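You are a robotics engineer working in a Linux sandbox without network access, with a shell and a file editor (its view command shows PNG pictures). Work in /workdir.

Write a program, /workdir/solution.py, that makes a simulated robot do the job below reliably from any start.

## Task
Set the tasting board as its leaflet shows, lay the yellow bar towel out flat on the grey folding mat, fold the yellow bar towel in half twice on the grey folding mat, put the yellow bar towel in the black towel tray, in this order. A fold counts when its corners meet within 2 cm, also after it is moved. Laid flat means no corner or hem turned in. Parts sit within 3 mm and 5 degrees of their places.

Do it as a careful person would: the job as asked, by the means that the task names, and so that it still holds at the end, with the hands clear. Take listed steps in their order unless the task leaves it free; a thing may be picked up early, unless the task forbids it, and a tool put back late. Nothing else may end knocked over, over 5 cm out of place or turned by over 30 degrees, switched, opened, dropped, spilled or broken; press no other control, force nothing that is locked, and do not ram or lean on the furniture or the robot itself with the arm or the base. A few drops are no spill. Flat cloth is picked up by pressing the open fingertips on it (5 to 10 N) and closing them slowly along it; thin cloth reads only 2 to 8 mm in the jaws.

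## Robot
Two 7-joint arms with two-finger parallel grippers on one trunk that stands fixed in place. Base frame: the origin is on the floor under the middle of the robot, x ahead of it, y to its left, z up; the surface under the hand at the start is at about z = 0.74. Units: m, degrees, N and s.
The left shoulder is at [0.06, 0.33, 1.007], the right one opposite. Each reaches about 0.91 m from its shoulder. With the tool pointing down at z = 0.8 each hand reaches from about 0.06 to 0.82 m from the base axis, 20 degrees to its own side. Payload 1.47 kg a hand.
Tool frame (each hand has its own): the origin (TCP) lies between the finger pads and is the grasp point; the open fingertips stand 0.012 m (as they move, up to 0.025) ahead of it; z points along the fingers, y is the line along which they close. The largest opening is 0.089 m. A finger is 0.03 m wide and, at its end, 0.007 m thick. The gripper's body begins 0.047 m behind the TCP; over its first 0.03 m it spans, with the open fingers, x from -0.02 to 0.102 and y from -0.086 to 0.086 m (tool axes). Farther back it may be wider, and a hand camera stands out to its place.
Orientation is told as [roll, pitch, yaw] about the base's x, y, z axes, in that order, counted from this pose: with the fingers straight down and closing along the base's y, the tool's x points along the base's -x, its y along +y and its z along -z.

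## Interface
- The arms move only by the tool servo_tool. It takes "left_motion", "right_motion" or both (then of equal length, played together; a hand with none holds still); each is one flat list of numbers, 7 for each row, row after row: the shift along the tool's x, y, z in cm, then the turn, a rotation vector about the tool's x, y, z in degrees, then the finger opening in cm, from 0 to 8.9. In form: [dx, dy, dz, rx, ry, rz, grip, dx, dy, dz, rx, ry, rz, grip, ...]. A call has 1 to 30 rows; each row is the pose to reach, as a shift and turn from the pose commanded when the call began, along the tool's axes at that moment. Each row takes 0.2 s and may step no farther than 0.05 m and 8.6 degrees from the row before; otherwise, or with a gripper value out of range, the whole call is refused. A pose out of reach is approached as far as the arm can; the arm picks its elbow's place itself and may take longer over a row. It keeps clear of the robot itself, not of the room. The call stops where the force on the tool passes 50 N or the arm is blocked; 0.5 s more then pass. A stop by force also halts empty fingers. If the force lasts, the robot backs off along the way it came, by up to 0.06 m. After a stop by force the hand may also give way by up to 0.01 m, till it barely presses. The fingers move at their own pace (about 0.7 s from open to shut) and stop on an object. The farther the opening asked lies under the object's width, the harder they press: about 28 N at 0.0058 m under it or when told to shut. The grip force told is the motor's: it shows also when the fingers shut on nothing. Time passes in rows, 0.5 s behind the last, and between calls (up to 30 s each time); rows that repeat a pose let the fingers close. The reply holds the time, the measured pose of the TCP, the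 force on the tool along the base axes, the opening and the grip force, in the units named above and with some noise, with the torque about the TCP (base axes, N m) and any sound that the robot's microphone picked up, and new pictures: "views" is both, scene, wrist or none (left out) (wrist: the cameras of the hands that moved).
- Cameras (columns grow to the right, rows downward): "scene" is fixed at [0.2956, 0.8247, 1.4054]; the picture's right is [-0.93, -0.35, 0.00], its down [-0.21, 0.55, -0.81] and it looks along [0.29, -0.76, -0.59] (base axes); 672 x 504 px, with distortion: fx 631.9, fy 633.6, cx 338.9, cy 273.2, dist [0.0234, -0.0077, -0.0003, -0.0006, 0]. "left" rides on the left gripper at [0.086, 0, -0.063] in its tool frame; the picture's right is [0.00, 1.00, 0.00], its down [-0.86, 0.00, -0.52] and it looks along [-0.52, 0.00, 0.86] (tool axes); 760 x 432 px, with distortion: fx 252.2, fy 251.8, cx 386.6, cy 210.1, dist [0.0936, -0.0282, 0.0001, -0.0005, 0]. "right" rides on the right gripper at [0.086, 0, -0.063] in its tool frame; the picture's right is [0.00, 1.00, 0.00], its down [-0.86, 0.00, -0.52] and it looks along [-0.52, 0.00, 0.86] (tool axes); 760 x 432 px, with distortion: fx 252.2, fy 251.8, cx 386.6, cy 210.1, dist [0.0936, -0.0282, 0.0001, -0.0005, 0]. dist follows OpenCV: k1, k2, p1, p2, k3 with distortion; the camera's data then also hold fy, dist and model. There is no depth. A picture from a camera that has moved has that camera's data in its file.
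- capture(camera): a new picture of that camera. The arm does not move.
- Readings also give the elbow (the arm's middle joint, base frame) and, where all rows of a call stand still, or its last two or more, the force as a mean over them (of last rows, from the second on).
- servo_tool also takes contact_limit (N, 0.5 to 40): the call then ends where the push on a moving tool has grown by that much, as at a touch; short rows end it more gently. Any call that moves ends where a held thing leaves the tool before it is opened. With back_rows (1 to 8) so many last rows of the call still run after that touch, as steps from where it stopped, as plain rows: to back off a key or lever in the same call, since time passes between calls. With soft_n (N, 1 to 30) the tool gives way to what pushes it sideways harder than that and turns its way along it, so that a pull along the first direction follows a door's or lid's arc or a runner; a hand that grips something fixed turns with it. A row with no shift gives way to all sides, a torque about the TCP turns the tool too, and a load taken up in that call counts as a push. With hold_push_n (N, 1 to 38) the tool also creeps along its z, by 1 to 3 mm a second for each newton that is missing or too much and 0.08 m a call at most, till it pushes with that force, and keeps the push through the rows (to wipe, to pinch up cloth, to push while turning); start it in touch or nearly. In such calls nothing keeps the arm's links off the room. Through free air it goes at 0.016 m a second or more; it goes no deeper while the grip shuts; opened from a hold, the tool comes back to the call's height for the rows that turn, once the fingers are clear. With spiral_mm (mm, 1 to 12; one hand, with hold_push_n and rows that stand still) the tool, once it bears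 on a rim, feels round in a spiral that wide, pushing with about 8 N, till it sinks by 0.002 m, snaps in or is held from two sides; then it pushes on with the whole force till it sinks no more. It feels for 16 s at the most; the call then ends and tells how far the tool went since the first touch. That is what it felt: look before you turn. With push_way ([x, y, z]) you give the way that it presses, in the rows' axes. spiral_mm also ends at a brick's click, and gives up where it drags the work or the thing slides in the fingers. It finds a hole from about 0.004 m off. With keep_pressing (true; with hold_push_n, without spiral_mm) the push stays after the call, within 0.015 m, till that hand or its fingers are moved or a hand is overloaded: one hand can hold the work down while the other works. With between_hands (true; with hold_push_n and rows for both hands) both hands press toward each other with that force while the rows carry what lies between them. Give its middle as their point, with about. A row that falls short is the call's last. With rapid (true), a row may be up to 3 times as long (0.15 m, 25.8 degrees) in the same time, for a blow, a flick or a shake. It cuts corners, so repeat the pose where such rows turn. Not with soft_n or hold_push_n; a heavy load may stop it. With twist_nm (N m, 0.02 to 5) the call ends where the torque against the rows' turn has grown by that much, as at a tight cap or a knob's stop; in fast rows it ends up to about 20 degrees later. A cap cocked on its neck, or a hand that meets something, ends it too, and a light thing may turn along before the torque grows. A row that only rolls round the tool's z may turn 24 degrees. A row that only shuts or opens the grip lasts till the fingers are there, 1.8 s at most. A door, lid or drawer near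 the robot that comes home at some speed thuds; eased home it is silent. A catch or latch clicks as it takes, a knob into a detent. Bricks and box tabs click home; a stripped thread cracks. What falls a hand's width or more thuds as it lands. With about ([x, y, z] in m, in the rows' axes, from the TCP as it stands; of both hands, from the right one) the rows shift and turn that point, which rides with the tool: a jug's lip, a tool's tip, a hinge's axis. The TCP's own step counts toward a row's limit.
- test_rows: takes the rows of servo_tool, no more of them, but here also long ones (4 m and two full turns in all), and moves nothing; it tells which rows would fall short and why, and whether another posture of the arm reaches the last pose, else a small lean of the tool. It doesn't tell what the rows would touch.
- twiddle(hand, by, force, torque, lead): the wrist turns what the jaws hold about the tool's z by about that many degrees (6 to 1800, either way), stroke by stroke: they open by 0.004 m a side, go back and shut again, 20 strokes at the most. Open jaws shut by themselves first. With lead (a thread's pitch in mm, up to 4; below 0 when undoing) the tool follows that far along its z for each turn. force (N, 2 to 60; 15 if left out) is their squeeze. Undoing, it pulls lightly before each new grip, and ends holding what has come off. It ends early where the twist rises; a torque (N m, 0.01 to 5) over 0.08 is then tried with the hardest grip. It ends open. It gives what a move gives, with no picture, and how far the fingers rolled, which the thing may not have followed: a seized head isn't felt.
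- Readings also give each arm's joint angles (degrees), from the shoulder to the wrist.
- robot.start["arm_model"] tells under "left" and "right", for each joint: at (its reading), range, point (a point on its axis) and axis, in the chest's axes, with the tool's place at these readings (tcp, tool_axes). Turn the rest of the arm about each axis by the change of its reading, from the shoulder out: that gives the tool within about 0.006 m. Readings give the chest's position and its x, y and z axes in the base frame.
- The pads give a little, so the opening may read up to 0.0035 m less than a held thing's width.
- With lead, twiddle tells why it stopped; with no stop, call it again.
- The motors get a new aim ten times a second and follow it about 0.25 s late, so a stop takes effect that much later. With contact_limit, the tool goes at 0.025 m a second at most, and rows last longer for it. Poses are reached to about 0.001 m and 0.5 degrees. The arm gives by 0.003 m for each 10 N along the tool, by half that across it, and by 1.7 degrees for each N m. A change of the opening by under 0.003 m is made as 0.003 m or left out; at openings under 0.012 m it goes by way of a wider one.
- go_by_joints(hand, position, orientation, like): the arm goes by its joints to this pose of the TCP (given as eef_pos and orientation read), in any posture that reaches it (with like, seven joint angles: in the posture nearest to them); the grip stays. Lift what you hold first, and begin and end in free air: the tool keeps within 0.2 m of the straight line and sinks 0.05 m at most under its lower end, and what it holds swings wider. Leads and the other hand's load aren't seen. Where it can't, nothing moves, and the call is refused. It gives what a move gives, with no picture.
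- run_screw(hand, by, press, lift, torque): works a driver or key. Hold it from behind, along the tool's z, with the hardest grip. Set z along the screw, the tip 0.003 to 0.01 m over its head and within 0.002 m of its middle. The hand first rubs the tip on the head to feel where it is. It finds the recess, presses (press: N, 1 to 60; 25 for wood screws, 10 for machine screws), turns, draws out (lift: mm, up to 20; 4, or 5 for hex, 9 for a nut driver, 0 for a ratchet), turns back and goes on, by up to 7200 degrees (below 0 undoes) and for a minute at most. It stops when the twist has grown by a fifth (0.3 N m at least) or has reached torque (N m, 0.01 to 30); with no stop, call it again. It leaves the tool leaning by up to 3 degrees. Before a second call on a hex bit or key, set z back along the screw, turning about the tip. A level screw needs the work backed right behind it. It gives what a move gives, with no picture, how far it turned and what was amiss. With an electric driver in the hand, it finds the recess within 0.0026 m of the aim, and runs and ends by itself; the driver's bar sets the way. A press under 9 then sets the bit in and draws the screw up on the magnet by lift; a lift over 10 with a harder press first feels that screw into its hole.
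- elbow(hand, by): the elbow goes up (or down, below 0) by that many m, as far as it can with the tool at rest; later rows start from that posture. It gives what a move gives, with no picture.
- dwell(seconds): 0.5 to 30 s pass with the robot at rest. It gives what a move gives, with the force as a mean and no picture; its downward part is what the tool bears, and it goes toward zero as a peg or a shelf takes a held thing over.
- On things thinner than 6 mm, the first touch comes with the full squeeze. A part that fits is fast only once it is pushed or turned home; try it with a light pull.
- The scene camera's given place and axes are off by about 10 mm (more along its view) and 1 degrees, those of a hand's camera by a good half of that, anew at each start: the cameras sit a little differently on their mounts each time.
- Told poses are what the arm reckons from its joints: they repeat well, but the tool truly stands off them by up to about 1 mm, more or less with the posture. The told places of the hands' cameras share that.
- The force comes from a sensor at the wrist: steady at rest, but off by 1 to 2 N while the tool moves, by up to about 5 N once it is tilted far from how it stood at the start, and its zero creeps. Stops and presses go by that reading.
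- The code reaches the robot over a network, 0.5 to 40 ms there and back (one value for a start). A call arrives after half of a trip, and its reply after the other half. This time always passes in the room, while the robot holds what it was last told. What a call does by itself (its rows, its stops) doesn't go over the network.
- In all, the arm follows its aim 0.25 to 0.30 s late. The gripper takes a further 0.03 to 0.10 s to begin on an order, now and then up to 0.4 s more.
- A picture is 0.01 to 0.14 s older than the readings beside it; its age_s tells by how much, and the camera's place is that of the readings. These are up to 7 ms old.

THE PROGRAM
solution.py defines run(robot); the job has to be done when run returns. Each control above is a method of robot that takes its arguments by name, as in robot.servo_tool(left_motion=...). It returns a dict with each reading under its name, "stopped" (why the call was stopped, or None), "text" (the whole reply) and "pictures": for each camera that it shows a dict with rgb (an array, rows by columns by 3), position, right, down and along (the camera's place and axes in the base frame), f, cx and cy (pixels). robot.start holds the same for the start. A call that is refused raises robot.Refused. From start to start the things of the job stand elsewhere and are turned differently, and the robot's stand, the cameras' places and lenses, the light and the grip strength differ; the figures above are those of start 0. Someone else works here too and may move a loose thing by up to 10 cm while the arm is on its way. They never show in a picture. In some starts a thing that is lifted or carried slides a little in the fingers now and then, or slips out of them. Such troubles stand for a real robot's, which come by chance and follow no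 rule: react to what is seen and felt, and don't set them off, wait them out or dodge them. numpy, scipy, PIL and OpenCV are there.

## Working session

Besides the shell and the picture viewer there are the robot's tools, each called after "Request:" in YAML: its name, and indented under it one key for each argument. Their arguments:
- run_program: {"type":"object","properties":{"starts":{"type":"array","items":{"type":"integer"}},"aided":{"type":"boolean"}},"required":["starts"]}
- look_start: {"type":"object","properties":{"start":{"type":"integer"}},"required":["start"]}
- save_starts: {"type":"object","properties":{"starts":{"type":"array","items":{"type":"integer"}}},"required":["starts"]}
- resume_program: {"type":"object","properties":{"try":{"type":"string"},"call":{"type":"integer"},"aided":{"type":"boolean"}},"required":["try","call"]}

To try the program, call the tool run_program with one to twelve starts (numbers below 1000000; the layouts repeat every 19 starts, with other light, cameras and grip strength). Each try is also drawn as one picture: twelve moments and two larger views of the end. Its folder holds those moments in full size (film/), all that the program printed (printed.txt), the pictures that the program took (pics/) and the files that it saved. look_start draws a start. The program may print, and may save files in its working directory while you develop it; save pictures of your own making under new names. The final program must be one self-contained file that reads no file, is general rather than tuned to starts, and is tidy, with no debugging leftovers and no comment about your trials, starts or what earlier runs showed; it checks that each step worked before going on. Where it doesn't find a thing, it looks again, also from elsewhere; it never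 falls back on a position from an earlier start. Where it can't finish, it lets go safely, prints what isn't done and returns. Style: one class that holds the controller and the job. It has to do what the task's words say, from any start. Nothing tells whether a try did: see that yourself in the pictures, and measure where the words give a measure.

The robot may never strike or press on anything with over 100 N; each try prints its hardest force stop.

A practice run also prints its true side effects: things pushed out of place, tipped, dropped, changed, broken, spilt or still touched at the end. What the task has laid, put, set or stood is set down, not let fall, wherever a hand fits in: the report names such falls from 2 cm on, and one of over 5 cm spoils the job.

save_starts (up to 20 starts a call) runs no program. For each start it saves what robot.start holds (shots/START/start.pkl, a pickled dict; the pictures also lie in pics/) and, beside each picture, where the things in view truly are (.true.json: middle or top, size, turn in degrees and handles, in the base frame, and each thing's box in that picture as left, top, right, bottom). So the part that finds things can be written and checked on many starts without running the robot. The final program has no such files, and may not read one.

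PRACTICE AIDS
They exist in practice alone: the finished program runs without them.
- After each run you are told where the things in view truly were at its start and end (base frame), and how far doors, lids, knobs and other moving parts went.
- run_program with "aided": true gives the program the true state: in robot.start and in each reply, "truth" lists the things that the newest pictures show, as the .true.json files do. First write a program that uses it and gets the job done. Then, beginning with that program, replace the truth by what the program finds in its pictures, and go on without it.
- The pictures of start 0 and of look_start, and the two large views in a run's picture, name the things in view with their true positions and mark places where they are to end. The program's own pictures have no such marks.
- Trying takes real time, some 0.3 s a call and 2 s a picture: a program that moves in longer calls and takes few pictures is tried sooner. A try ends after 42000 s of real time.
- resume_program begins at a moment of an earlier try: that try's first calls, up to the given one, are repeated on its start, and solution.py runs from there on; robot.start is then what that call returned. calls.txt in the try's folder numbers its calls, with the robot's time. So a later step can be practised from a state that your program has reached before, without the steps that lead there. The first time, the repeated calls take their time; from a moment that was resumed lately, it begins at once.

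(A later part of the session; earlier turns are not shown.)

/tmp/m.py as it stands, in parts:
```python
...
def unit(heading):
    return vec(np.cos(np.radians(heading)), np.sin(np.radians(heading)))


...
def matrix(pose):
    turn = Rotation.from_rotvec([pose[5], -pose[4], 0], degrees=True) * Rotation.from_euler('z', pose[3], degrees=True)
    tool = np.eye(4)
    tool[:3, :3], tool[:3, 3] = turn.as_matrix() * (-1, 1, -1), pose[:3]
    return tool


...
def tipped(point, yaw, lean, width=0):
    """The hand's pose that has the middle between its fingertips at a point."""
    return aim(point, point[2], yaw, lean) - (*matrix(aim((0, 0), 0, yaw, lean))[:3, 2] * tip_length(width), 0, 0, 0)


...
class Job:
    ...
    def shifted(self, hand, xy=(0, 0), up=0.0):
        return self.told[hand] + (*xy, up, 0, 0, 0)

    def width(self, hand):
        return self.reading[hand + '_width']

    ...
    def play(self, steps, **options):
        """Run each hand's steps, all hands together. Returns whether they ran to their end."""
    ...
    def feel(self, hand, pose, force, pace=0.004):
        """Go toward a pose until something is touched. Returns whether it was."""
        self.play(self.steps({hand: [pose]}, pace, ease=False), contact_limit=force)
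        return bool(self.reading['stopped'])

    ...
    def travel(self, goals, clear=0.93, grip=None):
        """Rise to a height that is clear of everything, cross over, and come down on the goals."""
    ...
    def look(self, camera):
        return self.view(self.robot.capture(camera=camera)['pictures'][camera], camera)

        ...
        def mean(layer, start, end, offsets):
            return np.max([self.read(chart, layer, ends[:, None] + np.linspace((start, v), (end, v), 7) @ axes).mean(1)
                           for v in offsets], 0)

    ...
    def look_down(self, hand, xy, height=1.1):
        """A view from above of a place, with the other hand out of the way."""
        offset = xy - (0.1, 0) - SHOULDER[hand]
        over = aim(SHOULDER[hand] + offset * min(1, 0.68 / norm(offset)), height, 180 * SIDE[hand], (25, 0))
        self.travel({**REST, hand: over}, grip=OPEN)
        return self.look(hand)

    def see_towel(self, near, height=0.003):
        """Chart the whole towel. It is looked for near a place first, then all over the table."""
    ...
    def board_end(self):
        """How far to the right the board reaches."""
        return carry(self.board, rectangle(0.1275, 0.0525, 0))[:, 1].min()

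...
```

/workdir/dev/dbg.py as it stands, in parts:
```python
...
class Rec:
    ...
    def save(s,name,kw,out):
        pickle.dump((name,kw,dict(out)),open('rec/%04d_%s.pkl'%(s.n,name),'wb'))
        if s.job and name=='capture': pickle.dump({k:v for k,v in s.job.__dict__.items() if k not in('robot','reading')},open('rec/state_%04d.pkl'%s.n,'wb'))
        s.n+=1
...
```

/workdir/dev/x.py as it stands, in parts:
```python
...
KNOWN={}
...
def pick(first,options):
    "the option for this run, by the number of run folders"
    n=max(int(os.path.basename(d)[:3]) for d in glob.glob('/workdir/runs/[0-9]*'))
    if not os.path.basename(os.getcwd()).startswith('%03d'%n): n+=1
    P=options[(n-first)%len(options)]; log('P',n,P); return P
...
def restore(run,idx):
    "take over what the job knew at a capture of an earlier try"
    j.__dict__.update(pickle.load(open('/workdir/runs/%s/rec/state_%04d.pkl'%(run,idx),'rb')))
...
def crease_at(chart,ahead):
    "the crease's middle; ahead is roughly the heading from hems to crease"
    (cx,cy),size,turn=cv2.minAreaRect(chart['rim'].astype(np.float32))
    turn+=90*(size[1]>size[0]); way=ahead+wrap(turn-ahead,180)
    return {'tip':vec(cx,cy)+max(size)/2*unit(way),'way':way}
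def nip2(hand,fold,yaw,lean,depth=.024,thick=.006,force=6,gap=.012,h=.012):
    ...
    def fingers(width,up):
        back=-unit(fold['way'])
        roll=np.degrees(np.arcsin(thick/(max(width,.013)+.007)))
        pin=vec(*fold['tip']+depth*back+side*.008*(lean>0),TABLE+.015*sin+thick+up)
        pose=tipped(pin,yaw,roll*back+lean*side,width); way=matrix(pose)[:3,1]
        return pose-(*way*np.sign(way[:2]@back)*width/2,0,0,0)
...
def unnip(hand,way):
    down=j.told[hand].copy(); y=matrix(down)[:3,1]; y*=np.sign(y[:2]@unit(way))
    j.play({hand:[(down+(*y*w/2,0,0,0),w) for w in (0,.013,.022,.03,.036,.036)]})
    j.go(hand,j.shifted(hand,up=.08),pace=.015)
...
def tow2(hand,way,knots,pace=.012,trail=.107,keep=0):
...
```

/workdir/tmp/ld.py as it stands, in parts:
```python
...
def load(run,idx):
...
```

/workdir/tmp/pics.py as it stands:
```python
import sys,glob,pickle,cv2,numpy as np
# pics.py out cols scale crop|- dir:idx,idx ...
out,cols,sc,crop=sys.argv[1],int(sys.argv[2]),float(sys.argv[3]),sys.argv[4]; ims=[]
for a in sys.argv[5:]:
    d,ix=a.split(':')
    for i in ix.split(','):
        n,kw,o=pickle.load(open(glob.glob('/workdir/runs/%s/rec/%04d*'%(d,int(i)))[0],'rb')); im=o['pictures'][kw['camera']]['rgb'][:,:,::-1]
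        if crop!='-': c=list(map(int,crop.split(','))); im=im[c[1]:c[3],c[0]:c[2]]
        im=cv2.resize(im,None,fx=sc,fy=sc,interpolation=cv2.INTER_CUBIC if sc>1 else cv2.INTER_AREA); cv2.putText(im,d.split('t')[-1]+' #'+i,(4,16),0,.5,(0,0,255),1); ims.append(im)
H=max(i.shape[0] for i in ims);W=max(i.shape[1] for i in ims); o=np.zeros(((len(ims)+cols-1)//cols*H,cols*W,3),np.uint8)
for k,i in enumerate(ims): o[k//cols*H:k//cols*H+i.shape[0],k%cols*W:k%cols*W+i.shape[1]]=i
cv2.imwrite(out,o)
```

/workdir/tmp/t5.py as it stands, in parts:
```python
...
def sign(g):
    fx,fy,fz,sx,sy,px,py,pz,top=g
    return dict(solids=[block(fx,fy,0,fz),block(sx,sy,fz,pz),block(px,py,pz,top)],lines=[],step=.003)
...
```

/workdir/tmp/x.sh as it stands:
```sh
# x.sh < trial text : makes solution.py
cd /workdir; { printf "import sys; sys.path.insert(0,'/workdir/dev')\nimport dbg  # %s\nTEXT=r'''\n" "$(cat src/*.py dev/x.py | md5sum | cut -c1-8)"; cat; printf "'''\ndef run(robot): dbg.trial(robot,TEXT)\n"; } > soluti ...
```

Request:
resume_program:
  try: "091_start386"
  call: 163
  aided: true

```text
start 386: the program ran to its end; ended at 413 s after 23 calls; force stops 0; side effects: none; picture: runs/098_start386/film.png
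truly, at the start (base frame, m): tasting board middle [0.515, 0.138, 0.752], turned -86.0 degrees; orange tasting cup middle [0.405, 0.16, 0.766], turned 90.0 degrees; orange name sign middle [0.317, 0.201, 0.78], turned 88.0 degrees; green tasting cup middle [0.399, 0.271, 0.766], turned 36.0 degrees; green name sign middle [0.315, 0.119, 0.78], turned -28.0 degrees; purple tasting cup middle [0.337, 0.366, 0.766], turned 32.0 degrees; purple name sign middle [0.382, 0.072, 0.78], turned 135.0 degrees; cocoa shaker middle [0.328, 0.055, 0.769], turned 174.0 degrees; yellow bar towel middle [0.711, -0.095, 0.744], its own corners [[0.67, 0.093, 0.741], [0.736, -0.049, 0.743], [0.727, -0.177, 0.743], [0.666, 0.026, 0.742]], 44% lying open; grey folding mat top [0.47, -0.2, 0.74], turned 90.0 degrees; black towel tray inside top [0.72, 0.255, 0.744], turned 90.0 degrees; black towel tray middle [0.72, 0.255, 0.752], turned -90.0 degrees
truly, at the end (base frame, m): tasting board middle [0.515, 0.138, 0.752], turned -86.0 degrees; orange tasting cup middle [0.405, 0.16, 0.766], turned 90.0 degrees; orange name sign middle [0.317, 0.201, 0.78], turned 88.0 degrees; green tasting cup middle [0.399, 0.271, 0.766], turned 36.0 degrees; green name sign middle [0.315, 0.119, 0.78], turned -28.0 degrees; purple tasting cup middle [0.337, 0.366, 0.766], turned 32.0 degrees; purple name sign middle [0.382, 0.072, 0.78], turned 135.0 degrees; cocoa shaker middle [0.328, 0.055, 0.769], turned 174.0 degrees; yellow bar towel middle [0.728, 0.243, 0.75], its own corners [[0.663, 0.156, 0.747], [0.678, 0.135, 0.746], [0.685, 0.14, 0.748], [0.682, 0.138, 0.746]], 27% lying open; grey folding mat top [0.47, -0.2, 0.74], turned 90.0 degrees; black towel tray inside top [0.72, 0.255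, 0.744], turned 90.0 degrees; black towel tray middle [0.72, 0.255, 0.752], turned -90.0 degrees; orange t-shirt middle [0.46, -0.605, 0.749], its own corners (two of the hem, then the upper outer ends) [[0.488, -0.589, 0.748], [0.566, -0.511, 0.755], [0.54, -0.829, 0.741], [0.561, -0.538, 0.748]], the middle of its top edge [0.584, -0.574, 0.742], 46% lying open; leaflet middle [0.984, 0.2, 0.873], turned -90.0 degrees
```

Request:
resume_program:
  try: "091_start386"
  call: 163
  aided: true

```text
start 386: the program ran to its end; ended at 427 s after 36 calls; force stops 0; side effects: none; picture: runs/099_start386/film.png
truly, at the start (base frame, m): tasting board middle [0.515, 0.138, 0.752], turned -86.0 degrees; orange tasting cup middle [0.405, 0.16, 0.766], turned 90.0 degrees; orange name sign middle [0.317, 0.201, 0.78], turned 88.0 degrees; green tasting cup middle [0.399, 0.271, 0.766], turned 36.0 degrees; green name sign middle [0.315, 0.119, 0.78], turned -28.0 degrees; purple tasting cup middle [0.337, 0.366, 0.766], turned 32.0 degrees; purple name sign middle [0.382, 0.072, 0.78], turned 135.0 degrees; cocoa shaker middle [0.328, 0.055, 0.769], turned 174.0 degrees; yellow bar towel middle [0.711, -0.095, 0.744], its own corners [[0.67, 0.093, 0.741], [0.736, -0.049, 0.743], [0.727, -0.177, 0.743], [0.666, 0.026, 0.742]], 44% lying open; grey folding mat top [0.47, -0.2, 0.74], turned 90.0 degrees; black towel tray inside top [0.72, 0.255, 0.744], turned 90.0 degrees; black towel tray middle [0.72, 0.255, 0.752], turned -90.0 degrees
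truly, at the end (base frame, m): tasting board middle [0.515, 0.138, 0.752], turned -86.0 degrees; orange tasting cup middle [0.405, 0.16, 0.766], turned 90.0 degrees; orange name sign middle [0.317, 0.201, 0.78], turned 88.0 degrees; green tasting cup middle [0.399, 0.271, 0.766], turned 36.0 degrees; green name sign middle [0.315, 0.119, 0.78], turned -28.0 degrees; purple tasting cup middle [0.337, 0.366, 0.766], turned 32.0 degrees; purple name sign middle [0.382, 0.072, 0.78], turned 135.0 degrees; cocoa shaker middle [0.328, 0.055, 0.769], turned 174.0 degrees; yellow bar towel middle [0.695, 0.258, 0.749], its own corners [[0.624, 0.176, 0.769], [0.624, 0.177, 0.767], [0.628, 0.165, 0.752], [0.625, 0.164, 0.752]], 27% lying open; grey folding mat top [0.47, -0.2, 0.74], turned 90.0 degrees; black towel tray inside top [0.72, 0.259, 0.744], turned 90.0 degrees; black towel tray middle [0.72, 0.259, 0.752], turned -90.0 degrees; orange t-shirt middle [0.46, -0.605, 0.749], its own corners (two of the hem, then the upper outer ends) [[0.488, -0.589, 0.748], [0.566, -0.511, 0.755], [0.54, -0.829, 0.741], [0.561, -0.538, 0.748]], the middle of its top edge [0.584, -0.574, 0.742], 46% lying open; leaflet middle [0.984, 0.2, 0.873], turned -90.0 degrees
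```

```bash
cd /workdir; cat runs/09[89]_start386/log.txt | cut -c1-170 | grep -v "look"
```

```text
P 98 pleat
{'tip': array([ 0.444, -0.32 ]), 'way': -85.96229076385498}
pleat d 0.02 lean 16.732 edge [ 444. -317.] -86 moved -3 up 9.4 W 1.9
#9 nipped [ 480 -122  741] [[9,-1,3],[0,2,0],[-6,-2,2],[-3,0,0]] max 15 w 1.9 44.8
#12 towed 62 [ 598 -128  741] [[-6,9,5],[-2,-2,0],[6,-4,2],[2,-4,0]] max 17 w 1.9 44.8
#14 towed 87 [654  15 741] [[-16,22,0],[1,-8,1],[9,-6,3],[5,-8,1]] max 37 w 1.9 44.8
#16 towed 88 [670  94 741] [[-15,9,25],[1,-3,0],[9,-4,2],[5,-1,1]] max 35 w 1.9 44.8
#18 towed 89 [677 145 746] [[-14,14,1],[1,-8,0],[8,-3,3],[5,-5,1]] max 27 w 1.9 44.8
#21 free [677 142 746] [[-14,14,1],[1,-7,0],[8,-2,2],[5,-4,0]] max 27 w 40.0 44.8
P 99 nips
{'tip': array([ 0.444, -0.32 ]), 'way': -85.96229076385498}
nip d 0.024 lean 0 edge [ 444. -315.] -86 moved -5 up -1.0 W 6.7
#9 nipped [ 492 -109  741] [[4,2,4],[2,2,0],[-5,-2,2],[-1,-1,0]] max 9 w 35.9 6.7
#11 towed 37 [ 461 -180  741] [[-3,3,5],[-2,2,2],[4,-3,2],[0,-1,0]] max 9 w 35.9 4.8
#14 free [ 460 -180  741] [[-3,3,5],[-2,2,1],[4,-3,2],[1,-1,0]] max 9 w 35.9 35.5
{'tip': array([ 0.662, -0.123]), 'way': 33.6900634765625}
nip d 0.024 lean 30 edge [ 659. -126.] 34 moved -4 up -0.1 W 4.8
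#23 nipped [ 450 -182  741] [[-2,4,5],[-1,2,1],[4,-4,2],[0,-2,0]] max 9 w 4.8 35.9
#25 towed 53 [564 -80 741] [[-2,6,6],[0,5,0],[3,-6,4],[-1,-5,3]] max 12 w 4.4 35.9
#27 towed 85 [615  37 741] [[-5,5,4],[-3,5,0],[7,-4,4],[2,-5,3]] max 15 w 4.4 35.9
#29 towed 87 [618 109 764] [[-6,8,8],[-3,10,1],[6,-7,1],[4,-9,0]] max 21 w 4.4 35.9
#31 towed 88 [625 166 752] [[-1,6,17],[-1,7,15],[3,-5,0],[0,-7,0]] max 21 w 4.8 35.9
#34 free [625 170 752] [[-1,5,17],[-1,6,15],[3,-6,0],[0,-7,0]] max 20 w 35.5 35.9
```

```bash
cd /workdir && ls runs/099_start386/rec | grep capt | tr '\n' ' '; python tmp/pics.py tmp/a.png 4 .62 100,0,660,432 099_start386:4,16,18,36 && python tmp/pics.py tmp/b.png 4 1 100,180,460,480 099_start386:25,27,29,31; python -c "
import cv2,numpy as np
a,b=cv2.imread('tmp/a.png'),cv2.imread('tmp/b.png'); o=np.zeros((a.shape[0]+b.shape[0],b.shape[1],3),np.uint8); o[:a.shape[0],:a.shape[1]]=a; o[a.shape[0]:]=b; cv2.imwrite('tmp/a.png',o)"
```

```text
0002_capture.pkl 0004_capture.pkl 0009_capture.pkl 0011_capture.pkl 0014_capture.pkl 0016_capture.pkl 0018_capture.pkl 0023_capture.pkl 0025_capture.pkl 0027_capture.pkl 0029_capture.pkl 0031_capture.pkl 0034_capture.pkl 0036_capture.pkl 
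```

View /workdir/tmp/a.png

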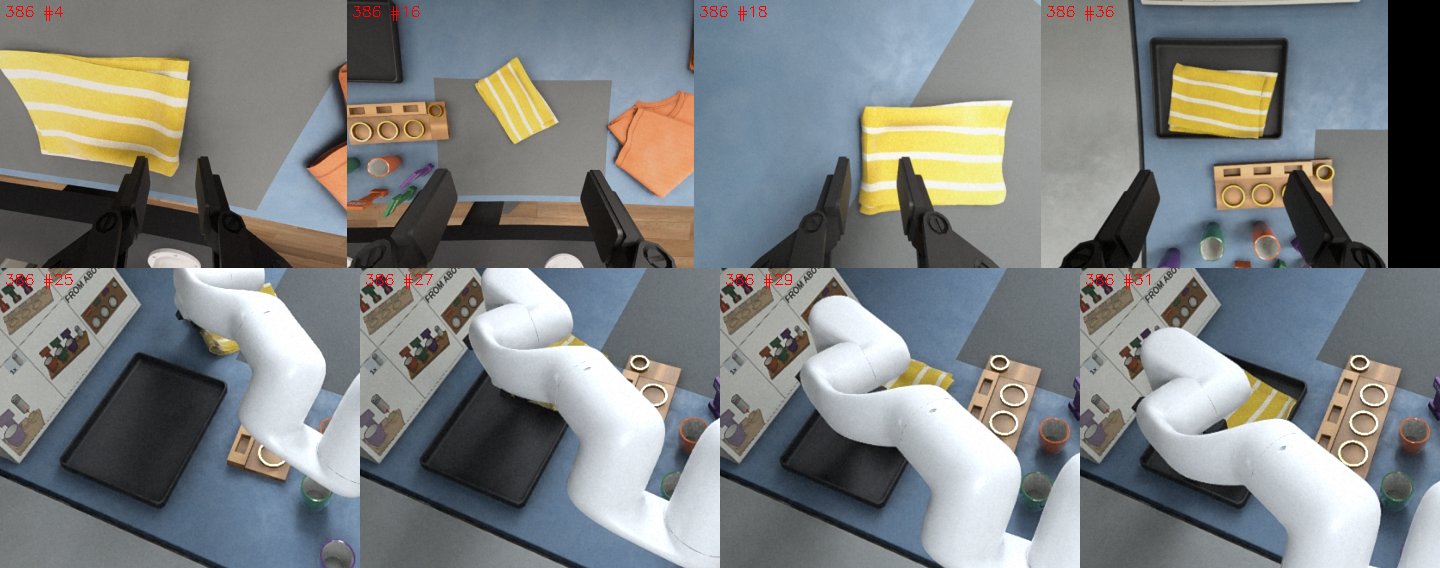

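```bash
cd /workdir && python - <<'E'
import pickle,glob,numpy as np
from scipy.spatial.transform import Rotation
np.set_printoptions(precision=1,suppress=True)
def ld(i): return pickle.load(open(glob.glob('/workdir/runs/099_start386/rec/%04d*'%i)[0],'rb'))
for i,h in ((9,'right'),(11,'right'),(23,'left'),(25,'left'),(27,'left'),(29,'left'),(31,'left')):
    o=ld(i-1)[2]; R=Rotation.from_euler('xyz',o[h+'_orientation'],degrees=True).as_matrix()*(-1,1,-1)
    tip=np.array(o[h+'_eef_pos'])+R[:,2]*.0245
    t=[t for t in ld(i)[2]['truth'] if 'own_corners' in t and 'towel' in t['name']][0]
    c=np.array(t['own_corners']).mean(0); m=np.array(t['centre'])
    d=m-tip; w=np.degrees(np.arctan2(-d[1],-d[0])); u=-d[:2]/np.linalg.norm(d[:2]); v=np.array([-u[1],u[0]])
    print(i,'tip',tip*1000,'ori',o[h+'_orientation'],'centre',m*1000,'way %.0f'%w,'corner along/left',(c-tip)[:2]@np.c_[u,v]*1000,'dist %.0f'%(np.linalg.norm((c-tip)[:2])*1000),o[h+'_force'])
print(t)
E
```

```text
9 tip [ 441.7 -291.   749.7] ori [-17.3, 0.3, -176.0] centre [ 435. -206.  745.] way -85 corner along/left [-177.7   65. ] dist 189 [-0.4, -0.1, 0.3]
11 tip [ 642.2 -130.   751.6] ori [0.0, -0.1, -51.9] centre [ 575. -180.  746.] way 37 corner along/left [-175.3   68.4] dist 188 [-0.2, -0.5, 0.2]
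23 tip [ 643.8 -147.9  754.5] ori [19.4, 29.4, 128.6] centre [ 564. -185.  745.] way 25 corner along/left [-189.7   51.1] dist 196 [0.1, 0.3, 0.4]
25 tip [740.9   6.8 758.8] ori [-3.0, 13.4, 142.9] centre [673. -50. 746.] way 40 corner along/left [-191.1   47.3] dist 197 [-0.2, 0.2, -0.2]
27 tip [720.9 195.4 761.7] ori [0.3, 1.3, 175.6] centre [692. 115. 756.] way 70 corner along/left [-184.6   45.9] dist 190 [-0.2, -0.3, 1.0]
29 tip [720.8 275.7 758.3] ori [0.1, 0.4, 177.9] centre [693. 191. 756.] way 72 corner along/left [-189.8   45.6] dist 195 [0.3, -0.2, 1.6]
31 tip [721.3 340.6 755.4] ori [-0.1, 0.0, 178.6] centre [695. 254. 751.] way 73 corner along/left [-194.8   41.3] dist 199 [0.4, -0.8, 3.3]
{'name': 'yellow bar towel', 'centre': [0.695, 0.254, 0.751], 'corners': [[0.625, 0.159, 0.752], [0.758, 0.134, 0.753], [0.765, 0.343, 0.753], [0.648, 0.352, 0.783]], 'top_z': 0.794, 'own_corners': [[0.624, 0.172, 0.769], [0.624, 0.173, 0.767], [0.628, 0.161, 0.752], [0.625, 0.159, 0.752]], 'lies_open': 0.25}
```

```bash
cd /workdir && sed -i 's/+side\*.008\*(lean>0)//' dev/x.py && cat >> dev/x.py <<'E'
def E(tag,way):
    "corner offsets along and to the left of a heading"
    out=j.robot.r.capture(camera='scene'); j.robot.save('capture',{'camera':'scene'},out)
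    for t in out['truth']: KNOWN[t['name']]=t
    c=np.array(KNOWN['yellow bar towel']['own_corners']); m=c.mean(0); r=(c-m)[:,:2]@np.c_[unit(way),unit(way+90)]
    tr=KNOWN.get('black towel tray',{}).get('centre',[0,0])
    log('#%d %s'%(j.robot.n-1,tag),np.round(m*1000).astype(int),'al',np.round(r[:,0]*1000).astype(int),'lat',np.round(r[:,1]*1000).astype(int),'max',int(norm(c[:,None]-c,axis=2).max()*1000),'w %.1f'%(j.width(LEFT)*1000),'F',j.reading['left_force'],'tray',tr[:2])
E
sh tmp/x.sh <<'E'
restore('091_start386',163)
P=pick(100,[(.024,.006,.04),(.036,.006,.04),(.024,.012,.04),(.018,.006,.06)])
depth,thick,high=P
chart=j.see_towel(vec(FOLD_X+.07,j.mat[1,3]-.05),.01)
fold=crease_at(chart,-90)
tx,ty=j.tray[:2,3]; be=j.board_end(); g=fold['tip']-.02*unit(fold['way'])
way=nip2(RIGHT,fold,fold['way']-90,0)
way=tow2(RIGHT,way,[(g[0]+.1,g[1]+.02,.015),(g[0]+.17,g[1]+.09,.015),(g[0]+.2,g[1]+.17,.012)])
unnip(RIGHT,way)
chart=j.see_towel(g+(.15,.1),.01)
fold=crease_at(chart,way)
way=nip2(LEFT,fold,fold['way']+90,30,depth,thick); E('nipped',way)
way=tow2(LEFT,way,[(tx+.02,be,.02),(tx+.01,ty-.21,.02)]); E('towed',way)
way=tow2(LEFT,way,[(tx+.005,ty-.17,.055),(tx,ty-.11,.055)]); E('raised',way)
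way=tow2(LEFT,way,[(tx,ty-.05,high),(tx,ty,high)]); E('half',way)
way=tow2(LEFT,way,[(tx,ty+.105-depth,high)]); E('in',way)
j.go(LEFT,j.shifted(LEFT,(0,.005),.017-high),pace=.008,rest=2); E('down',way)
unnip(LEFT,way)
E('free',way)
j.look_down(LEFT,j.tray[:2,3],1.0)
E
```

```text
(no output)
```

Request:
resume_program:
  try: "091_start386"
  call: 163
  aided: true

```text
start 386: the program ran to its end; ended at 428 s after 35 calls; force stops 0; side effects: none; picture: runs/100_start386/film.png
truly, at the start (base frame, m): tasting board middle [0.515, 0.138, 0.752], turned -86.0 degrees; orange tasting cup middle [0.405, 0.16, 0.766], turned 90.0 degrees; orange name sign middle [0.317, 0.201, 0.78], turned 88.0 degrees; green tasting cup middle [0.399, 0.271, 0.766], turned 36.0 degrees; green name sign middle [0.315, 0.119, 0.78], turned -28.0 degrees; purple tasting cup middle [0.337, 0.366, 0.766], turned 32.0 degrees; purple name sign middle [0.382, 0.072, 0.78], turned 135.0 degrees; cocoa shaker middle [0.328, 0.055, 0.769], turned 174.0 degrees; yellow bar towel middle [0.711, -0.095, 0.744], its own corners [[0.67, 0.093, 0.741], [0.736, -0.049, 0.743], [0.727, -0.177, 0.743], [0.666, 0.026, 0.742]], 44% lying open; grey folding mat top [0.47, -0.2, 0.74], turned 90.0 degrees; black towel tray inside top [0.72, 0.255, 0.744], turned 90.0 degrees; black towel tray middle [0.72, 0.255, 0.752], turned -90.0 degrees
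truly, at the end (base frame, m): tasting board middle [0.515, 0.138, 0.752], turned -86.0 degrees; orange tasting cup middle [0.405, 0.16, 0.766], turned 90.0 degrees; orange name sign middle [0.317, 0.201, 0.78], turned 88.0 degrees; green tasting cup middle [0.399, 0.271, 0.766], turned 36.0 degrees; green name sign middle [0.315, 0.119, 0.78], turned -28.0 degrees; purple tasting cup middle [0.337, 0.366, 0.766], turned 32.0 degrees; purple name sign middle [0.382, 0.072, 0.78], turned 135.0 degrees; cocoa shaker middle [0.328, 0.055, 0.769], turned 174.0 degrees; yellow bar towel middle [0.7, 0.261, 0.749], its own corners [[0.622, 0.185, 0.769], [0.623, 0.185, 0.767], [0.631, 0.168, 0.752], [0.629, 0.167, 0.751]], 27% lying open; grey folding mat top [0.47, -0.2, 0.74], turned 90.0 degrees; black towel tray inside top [0.72, 0.261, 0.744], turned 90.0 degrees; black towel tray middle [0.72, 0.261, 0.752], turned -90.0 degrees; orange t-shirt middle [0.46, -0.605, 0.749], its own corners (two of the hem, then the upper outer ends) [[0.488, -0.589, 0.748], [0.566, -0.511, 0.755], [0.54, -0.829, 0.741], [0.561, -0.538, 0.748]], the middle of its top edge [0.584, -0.574, 0.742], 46% lying open; leaflet middle [0.984, 0.2, 0.873], turned -90.0 degrees
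```

Request:
resume_program:
  try: "091_start386"
  call: 163
  aided: true

```text
start 386: the program ran to its end; ended at 428 s after 35 calls; force stops 0; side effects: none; picture: runs/101_start386/film.png
truly, at the start (base frame, m): tasting board middle [0.515, 0.138, 0.752], turned -86.0 degrees; orange tasting cup middle [0.405, 0.16, 0.766], turned 90.0 degrees; orange name sign middle [0.317, 0.201, 0.78], turned 88.0 degrees; green tasting cup middle [0.399, 0.271, 0.766], turned 36.0 degrees; green name sign middle [0.315, 0.119, 0.78], turned -28.0 degrees; purple tasting cup middle [0.337, 0.366, 0.766], turned 32.0 degrees; purple name sign middle [0.382, 0.072, 0.78], turned 135.0 degrees; cocoa shaker middle [0.328, 0.055, 0.769], turned 174.0 degrees; yellow bar towel middle [0.711, -0.095, 0.744], its own corners [[0.67, 0.093, 0.741], [0.736, -0.049, 0.743], [0.727, -0.177, 0.743], [0.666, 0.026, 0.742]], 44% lying open; grey folding mat top [0.47, -0.2, 0.74], turned 90.0 degrees; black towel tray inside top [0.72, 0.255, 0.744], turned 90.0 degrees; black towel tray middle [0.72, 0.255, 0.752], turned -90.0 degrees
truly, at the end (base frame, m): tasting board middle [0.515, 0.138, 0.752], turned -86.0 degrees; orange tasting cup middle [0.405, 0.16, 0.766], turned 90.0 degrees; orange name sign middle [0.317, 0.201, 0.78], turned 88.0 degrees; green tasting cup middle [0.399, 0.271, 0.766], turned 36.0 degrees; green name sign middle [0.315, 0.119, 0.78], turned -28.0 degrees; purple tasting cup middle [0.337, 0.366, 0.766], turned 32.0 degrees; purple name sign middle [0.382, 0.072, 0.78], turned 135.0 degrees; cocoa shaker middle [0.328, 0.055, 0.769], turned 174.0 degrees; yellow bar towel middle [0.7, 0.252, 0.749],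 its own corners [[0.619, 0.182, 0.771], [0.622, 0.18, 0.768], [0.629, 0.161, 0.752], [0.626, 0.16, 0.752]], 28% lying open; grey folding mat top [0.47, -0.2, 0.74], turned 90.0 degrees; black towel tray inside top [0.72, 0.255, 0.744], turned 90.0 degrees; black towel tray middle [0.72, 0.255, 0.752], turned -90.0 degrees; orange t-shirt middle [0.46, -0.605, 0.749], its own corners (two of the hem, then the upper outer ends) [[0.488, -0.589, 0.748], [0.566, -0.511, 0.755], [0.54, -0.829, 0.741], [0.561, -0.538, 0.748]], the middle of its top edge [0.584, -0.574, 0.742], 46% lying open; leaflet middle [0.984, 0.2, 0.873], turned -90.0 degrees
```

Request:
resume_program:
  try: "091_start386"
  call: 163
  aided: true

```text
start 386: the program ran to its end; ended at 429 s after 35 calls; force stops 0; side effects: none; picture: runs/102_start386/film.png
truly, at the start (base frame, m): tasting board middle [0.515, 0.138, 0.752], turned -86.0 degrees; orange tasting cup middle [0.405, 0.16, 0.766], turned 90.0 degrees; orange name sign middle [0.317, 0.201, 0.78], turned 88.0 degrees; green tasting cup middle [0.399, 0.271, 0.766], turned 36.0 degrees; green name sign middle [0.315, 0.119, 0.78], turned -28.0 degrees; purple tasting cup middle [0.337, 0.366, 0.766], turned 32.0 degrees; purple name sign middle [0.382, 0.072, 0.78], turned 135.0 degrees; cocoa shaker middle [0.328, 0.055, 0.769], turned 174.0 degrees; yellow bar towel middle [0.711, -0.095, 0.744], its own corners [[0.67, 0.093, 0.741], [0.736, -0.049, 0.743], [0.727, -0.177, 0.743], [0.666, 0.026, 0.742]], 44% lying open; grey folding mat top [0.47, -0.2, 0.74], turned 90.0 degrees; black towel tray inside top [0.72, 0.255, 0.744], turned 90.0 degrees; black towel tray middle [0.72, 0.255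, 0.752], turned -90.0 degrees
truly, at the end (base frame, m): tasting board middle [0.515, 0.138, 0.752], turned -86.0 degrees; orange tasting cup middle [0.405, 0.16, 0.766], turned 90.0 degrees; orange name sign middle [0.317, 0.201, 0.78], turned 88.0 degrees; green tasting cup middle [0.399, 0.271, 0.766], turned 36.0 degrees; green name sign middle [0.315, 0.119, 0.78], turned -28.0 degrees; purple tasting cup middle [0.337, 0.366, 0.766], turned 32.0 degrees; purple name sign middle [0.382, 0.072, 0.78], turned 135.0 degrees; cocoa shaker middle [0.328, 0.055, 0.769], turned 174.0 degrees; yellow bar towel middle [0.697, 0.263, 0.749], its own corners [[0.62, 0.187, 0.773], [0.619, 0.187, 0.769], [0.627, 0.172, 0.752], [0.625, 0.171, 0.752]], 27% lying open; grey folding mat top [0.47, -0.2, 0.74], turned 90.0 degrees; black towel tray inside top [0.72, 0.261, 0.744], turned 90.0 degrees; black towel tray middle [0.72, 0.261, 0.752], turned -90.0 degrees; orange t-shirt middle [0.46, -0.605, 0.749], its own corners (two of the hem, then the upper outer ends) [[0.488, -0.589, 0.748], [0.566, -0.511, 0.755], [0.54, -0.829, 0.741], [0.561, -0.538, 0.748]], the middle of its top edge [0.584, -0.574, 0.742], 46% lying open; leaflet middle [0.984, 0.2, 0.873], turned -90.0 degrees
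```

Request:
resume_program:
  try: "091_start386"
  call: 163
  aided: true

```text
start 386: the program ran to its end; ended at 429 s after 35 calls; force stops 0; side effects: none; picture: runs/103_start386/film.png
truly, at the start (base frame, m): tasting board middle [0.515, 0.138, 0.752], turned -86.0 degrees; orange tasting cup middle [0.405, 0.16, 0.766], turned 90.0 degrees; orange name sign middle [0.317, 0.201, 0.78], turned 88.0 degrees; green tasting cup middle [0.399, 0.271, 0.766], turned 36.0 degrees; green name sign middle [0.315, 0.119, 0.78], turned -28.0 degrees; purple tasting cup middle [0.337, 0.366, 0.766], turned 32.0 degrees; purple name sign middle [0.382, 0.072, 0.78], turned 135.0 degrees; cocoa shaker middle [0.328, 0.055, 0.769], turned 174.0 degrees; yellow bar towel middle [0.711, -0.095, 0.744], its own corners [[0.67, 0.093, 0.741], [0.736, -0.049, 0.743], [0.727, -0.177, 0.743], [0.666, 0.026, 0.742]], 44% lying open; grey folding mat top [0.47, -0.2, 0.74], turned 90.0 degrees; black towel tray inside top [0.72, 0.255, 0.744], turned 90.0 degrees; black towel tray middle [0.72, 0.255, 0.752], turned -90.0 degrees
truly, at the end (base frame, m): tasting board middle [0.515, 0.138, 0.752], turned -86.0 degrees; orange tasting cup middle [0.405, 0.16, 0.766], turned 90.0 degrees; orange name sign middle [0.317, 0.201, 0.78], turned 88.0 degrees; green tasting cup middle [0.399, 0.271, 0.766], turned 36.0 degrees; green name sign middle [0.315, 0.119, 0.78], turned -28.0 degrees; purple tasting cup middle [0.337, 0.366, 0.766], turned 32.0 degrees; purple name sign middle [0.382, 0.072, 0.78], turned 135.0 degrees; cocoa shaker middle [0.328, 0.055, 0.769], turned 174.0 degrees; yellow bar towel middle [0.697, 0.278, 0.749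], its own corners [[0.619, 0.205, 0.773], [0.619, 0.205, 0.769], [0.627, 0.185, 0.753], [0.625, 0.185, 0.752]], 27% lying open; grey folding mat top [0.47, -0.2, 0.74], turned 90.0 degrees; black towel tray inside top [0.72, 0.267, 0.744], turned 90.0 degrees; black towel tray middle [0.72, 0.267, 0.752], turned -90.0 degrees; orange t-shirt middle [0.46, -0.605, 0.749], its own corners (two of the hem, then the upper outer ends) [[0.488, -0.589, 0.748], [0.566, -0.511, 0.755], [0.54, -0.829, 0.741], [0.561, -0.538, 0.748]], the middle of its top edge [0.584, -0.574, 0.742], 46% lying open; leaflet middle [0.984, 0.2, 0.873], turned -90.0 degrees
```

```bash
cd /workdir; cat runs/10[0-3]_start386/log.txt | cut -c1-170 | grep -v "look" | grep -v "lean 0"
```

```text
P 100 (0.024, 0.006, 0.04)
nip d 0.024 lean 30 edge [ 659. -127.] 36 moved -2 up -0.1 W 4.1
#20 nipped [ 454 -194  743] al [ 0  0  1 -1] lat [ 5  3 -6 -2] max 11 w 4.1 F [0.2, 0.3, -0.2] tray [0.72, 0.255]
#22 towed [586 -83 745] al [ 6  5 -5 -6] lat [ 7  4 -7 -4] max 17 w 4.1 F [-0.1, 0.0, -0.4] tray [0.72, 0.255]
#24 raised [596   5 745] al [ 7  6 -7 -7] lat [ 6  4 -6 -4] max 18 w 4.1 F [0.1, 0.2, -0.2] tray [0.72, 0.255]
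#26 half [625  98 753] al [  7  10 -10  -7] lat [ 8  4 -8 -4] max 25 w 4.1 F [0.0, 0.1, -0.3] tray [0.72, 0.255]
#28 in [626 169 760] al [ 9  8 -8 -9] lat [ 4  3 -5 -3] max 27 w 4.1 F [-0.1, -0.2, -0.4] tray [0.72, 0.255]
#30 down [626 171 760] al [  9   8  -8 -10] lat [ 4  3 -5 -3] max 27 w 4.1 F [0.5, 0.0, 3.5] tray [0.72, 0.255]
#33 free [626 176 760] al [ 9  9 -8 -9] lat [ 4  3 -5 -3] max 26 w 36.3 F [-0.2, 0.3, -0.8] tray [0.72, 0.261]
P 101 (0.036, 0.006, 0.04)
nip d 0.036 lean 30 edge [ 659. -125.] 33 moved -3 up -0.1 W 6.3
#20 nipped [ 447 -184  744] al [ 5 -1 -1 -3] lat [ 7  2 -6 -2] max 14 w 6.3 F [-0.7, 0.3, 1.7] tray [0.72, 0.255]
#22 towed [586 -66 745] al [11  5 -8 -8] lat [ 9  4 -8 -5] max 25 w 4.4 F [0.1, 0.3, 0.8] tray [0.72, 0.255]
#24 raised [599  14 745] al [ 12   7  -9 -10] lat [ 8  4 -8 -4] max 26 w 4.1 F [0.0, -0.1, -0.4] tray [0.72, 0.255]
#26 half [622 108 762] al [ 11  10 -11 -10] lat [11  5 -8 -7] max 32 w 4.1 F [0.2, 0.1, -0.7] tray [0.72, 0.255]
#28 in [624 171 761] al [ 11   9 -10 -11] lat [ 4  2 -5 -2] max 30 w 4.1 F [0.0, 0.2, -0.4] tray [0.72, 0.255]
#30 down [624 171 761] al [ 11   9 -10 -11] lat [ 4  2 -5 -2] max 30 w 4.4 F [1.2, 0.7, 4.4] tray [0.72, 0.255]
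#33 free [624 171 761] al [ 11   9 -10 -11] lat [ 5  2 -5 -2] max 30 w 35.5 F [0.5, 0.0, -0.5] tray [0.72, 0.255]
P 102 (0.024, 0.012, 0.04)
nip d 0.024 lean 30 edge [ 657. -128.] 36 moved -5 up -0.7 W 4.4
#20 nipped [ 450 -198  743] al [ 0  1  1 -1] lat [ 5  3 -6 -2] max 11 w 4.4 F [-0.3, 0.7, -0.3] tray [0.72, 0.255]
#22 towed [580 -77 745] al [ 5  6 -5 -6] lat [ 7  5 -8 -4] max 18 w 4.1 F [0.1, 0.0, 0.0] tray [0.72, 0.255]
#24 raised [593   9 745] al [ 6  7 -6 -7] lat [ 7  5 -8 -4] max 19 w 4.1 F [0.1, 0.4, -0.5] tray [0.72, 0.255]
#26 half [619  99 757] al [ 6  9 -9 -6] lat [ 8  4 -7 -5] max 23 w 4.1 F [0.0, -0.1, -0.3] tray [0.72, 0.255]
#28 in [622 174 761] al [ 7  7 -6 -8] lat [ 4  4 -5 -3] max 26 w 4.1 F [0.3, -0.2, -0.3] tray [0.72, 0.255]
#30 down [623 174 762] al [ 8  8 -7 -9] lat [ 3  4 -4 -2] max 27 w 4.1 F [0.6, 0.2, 2.8] tray [0.72, 0.255]
#33 free [623 179 762] al [ 8  8 -7 -8] lat [ 3  4 -4 -2] max 26 w 36.3 F [0.5, 0.3, -0.1] tray [0.72, 0.261]
P 103 (0.018, 0.006, 0.06)
nip d 0.018 lean 30 edge [ 657. -127.] 37 moved -2 up -0.3 W 4.1
#20 nipped [ 457 -194  744] al [ 2  3 -2 -3] lat [ 6  3 -6 -3] max 12 w 4.1 F [-0.1, 0.4, -0.4] tray [0.72, 0.255]
#22 towed [581 -81 745] al [ 7  7 -7 -7] lat [ 7  6 -9 -4] max 21 w 4.1 F [0.0, 0.1, 0.0] tray [0.72, 0.255]
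#24 raised [592   6 745] al [ 9  8 -8 -9] lat [ 7  5 -8 -4] max 23 w 3.7 F [0.0, 0.2, -0.1] tray [0.72, 0.255]
#26 half [618 100 757] al [  8  11 -11  -8] lat [ 9  4 -8 -5] max 29 w 3.7 F [-0.2, 0.3, -0.4] tray [0.72, 0.255]
#28 in [623 184 761] al [  9   9  -9 -10] lat [ 4  3 -5 -2] max 27 w 3.7 F [0.0, 0.0, -0.3] tray [0.72, 0.255]
#30 down [622 184 762] al [ 10   9  -9 -10] lat [ 4  4 -5 -3] max 30 w 4.1 F [0.4, 0.3, 2.2] tray [0.72, 0.255]
#33 free [622 195 762] al [ 10  10 -10 -10] lat [ 4  4 -5 -3] max 29 w 35.9 F [0.4, 0.0, -0.4] tray [0.72, 0.267]
```

```bash
cd /workdir && sh tmp/x.sh <<'E'
restore('091_start386',163)
fold={'tip':vec(.435,-.316),'way':-88}
def side(x=.545,y=-.30,up=.012):
    j.travel({RIGHT:tipped(vec(x,y,TABLE+up),-180,(-32,0),OPEN)},grip=OPEN)
j.travel(REST)
side(.525,up=.02); j.look(RIGHT)
side(.56,up=.02); j.look(RIGHT)
depth,lean,thick,force=.024,25,.006,6
span,(cos,sin)=depth+.012,unit(lean); yaw=182; sd=unit(yaw+180); back=-unit(fold['way'])
def fingers(width,up):
    roll=np.degrees(np.arcsin(thick/(max(width,.013)+.007)))*.5
    pin=vec(*fold['tip']+depth*back+sd*.008,TABLE+.015*sin+thick+up)
    pose=tipped(pin,yaw,roll*back+lean*sd,width); way=matrix(pose)[:3,1]
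    return pose-(*way*np.sign(way[:2]@back)*width/2,0,0,0)
j.travel({LEFT:fingers(span,.08)},grip=span)
j.go(LEFT,fingers(span,.03)); j.feel(LEFT,fingers(span,-.02),2); up=j.told[LEFT][2]-fingers(span,0)[2]
j.look(RIGHT)
j.play({LEFT:[(fingers(w,up),w) for w in (span,span,.03,.024)]},hold_push_n=force); j.look(RIGHT)
up=j.told[LEFT][2]-fingers(.024,0)[2]
j.play({LEFT:[(fingers(w,up),w) for w in (.024,.018,.013,.013)]},hold_push_n=force); j.look(RIGHT)
j.play({LEFT:[(fingers(w,up),w) for w in (.013,0,0,0)]},hold_push_n=force); j.look(RIGHT)
for dy,dz in ((0,.006),(-.02,.004),(0,.012),(0,.025)):
    j.go(LEFT,j.shifted(LEFT,(0,dy),dz),pace=.008,rest=2); j.look(RIGHT); log('W',j.width(LEFT))
E
```

```text
(no output)
```

Request:
resume_program:
  try: "091_start386"
  call: 163
  aided: true

```text
start 386: the program ran to its end; ended at 386 s after 13 calls; force stops 0; side effects: none; picture: runs/104_start386/film.png
truly, at the start (base frame, m): tasting board middle [0.515, 0.138, 0.752], turned -86.0 degrees; orange tasting cup middle [0.405, 0.16, 0.766], turned 90.0 degrees; orange name sign middle [0.317, 0.201, 0.78], turned 88.0 degrees; green tasting cup middle [0.399, 0.271, 0.766], turned 36.0 degrees; green name sign middle [0.315, 0.119, 0.78], turned -28.0 degrees; purple tasting cup middle [0.337, 0.366, 0.766], turned 32.0 degrees; purple name sign middle [0.382, 0.072, 0.78], turned 135.0 degrees; cocoa shaker middle [0.328, 0.055, 0.769], turned 174.0 degrees; yellow bar towel middle [0.711, -0.095, 0.744], its own corners [[0.67, 0.093, 0.741], [0.736, -0.049, 0.743], [0.727, -0.177, 0.743], [0.666, 0.026, 0.742]], 44% lying open; grey folding mat top [0.47, -0.2, 0.74], turned 90.0 degrees; black towel tray inside top [0.72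, 0.255, 0.744], turned 90.0 degrees; black towel tray middle [0.72, 0.255, 0.752], turned -90.0 degrees
truly, at the end (base frame, m): tasting board middle [0.515, 0.138, 0.752], turned -86.0 degrees; orange tasting cup middle [0.405, 0.16, 0.766], turned 90.0 degrees; orange name sign middle [0.317, 0.201, 0.78], turned 88.0 degrees; green tasting cup middle [0.399, 0.271, 0.766], turned 36.0 degrees; green name sign middle [0.315, 0.119, 0.78], turned -28.0 degrees; purple tasting cup middle [0.337, 0.366, 0.766], turned 32.0 degrees; purple name sign middle [0.382, 0.072, 0.78], turned 135.0 degrees; cocoa shaker middle [0.328, 0.055, 0.769], turned 174.0 degrees; yellow bar towel middle [0.436, -0.212, 0.745], its own corners [[0.497, -0.11, 0.745], [0.496, -0.112, 0.741], [0.49, -0.117, 0.743], [0.494, -0.116, 0.741]], 27% lying open; grey folding mat top [0.47, -0.2, 0.74], turned 90.0 degrees; black towel tray inside top [0.72, 0.255, 0.744], turned 90.0 degrees; orange t-shirt middle [0.46, -0.605, 0.749], its own corners (two of the hem, then the upper outer ends) [[0.488, -0.589, 0.748], [0.566, -0.511, 0.755], [0.54, -0.829, 0.741], [0.561, -0.538, 0.748]], the middle of its top edge [0.584, -0.574, 0.742], 46% lying open
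EXC Refused('row 1 steps farther than a row can; nothing moved')
```

```bash
cd /workdir && d=$(ls -d runs/1* | tail -1); echo $d; cut -c1-170 $d/log.txt; python tmp/pics.py tmp/a.png 4 1.2 230,60,530,300 $(basename $d):$(ls $d/rec | grep capture | cut -c1-4 | paste -sd,)
```

```text
runs/104_start386
#3 look right [[497,-110,745],[496,-112,741],[490,-117,743],[494,-116,741]] top 767 open 0.27 d 4 4 7 8 10 4
#5 look right [[497,-110,745],[496,-112,741],[490,-117,743],[494,-116,741]] top 767 open 0.27 d 4 4 7 8 10 4
#6 !! ['left hand out of reach, approached as far as the arm can: row 17 (row 17: the arm would meet the other arm; short by 0.022 m and 1.0 degrees)']
#9 !! ['left hand out of reach, approached as far as the arm can: row 5 (row 5: the arm would meet the other arm; short by 0.02 m and 1.0 degrees)']
#10 !! ['left hand out of reach, approached as far as the arm can: row 1 (row 1: the arm would meet the other arm; short by 0.01 m and 1.0 degrees)']
#12 look right [[497,-110,745],[496,-112,741],[490,-117,743],[494,-116,741]] top 767 open 0.27 d 4 4 7 8 10 4
Traceback (most recent call last):
  File "/workdir/dev/dbg.py", line 34, in launch
    if step: step(j,g)
             ~~~~^^^^^
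  File "/workdir/dev/dbg.py", line 40, in step
    g.update(j=j,log=log); exec(compile(open('/workdir/dev/x.py').read(),'x.py','exec'),g); exec(compile(text,'trial','exec'),g)
                                                                                            ~~~~^^^^^^^^^^^^^^^^^^^^^^^^^^^^^^^^
  File "trial", line 19, in <module>
  File "main.py", line 316, in play
    self.reading = self.robot.servo_tool(**motions, **options)
                   ~~~~~~~~~~~~~~~~~~~~~^^^^^^^^^^^^^^^^^^^^^^
  File "/workdir/dev/dbg.py", line 16, in f
    out=getattr(s.r,name)(**kw); s.save(name,kw,out)
Refused: row 1 steps farther than a row can; nothing moved
```

View /workdir/tmp/a.png

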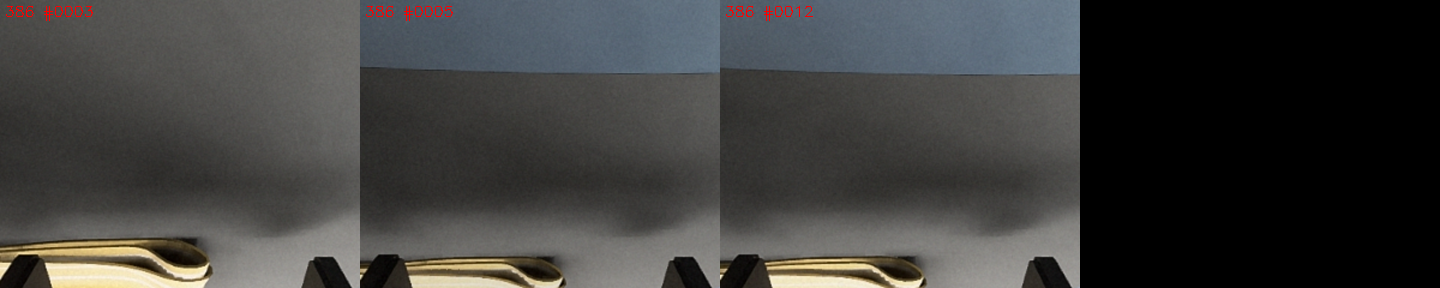

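```bash
cd /workdir && python tmp/pics.py tmp/a.png 1 4 130,230,450,400 104_start386:3; python -c "
import cv2; a=cv2.imread('tmp/a.png'); cv2.imwrite('tmp/a.png',a[::-1,::-1])"
```

```text
(no output)
```

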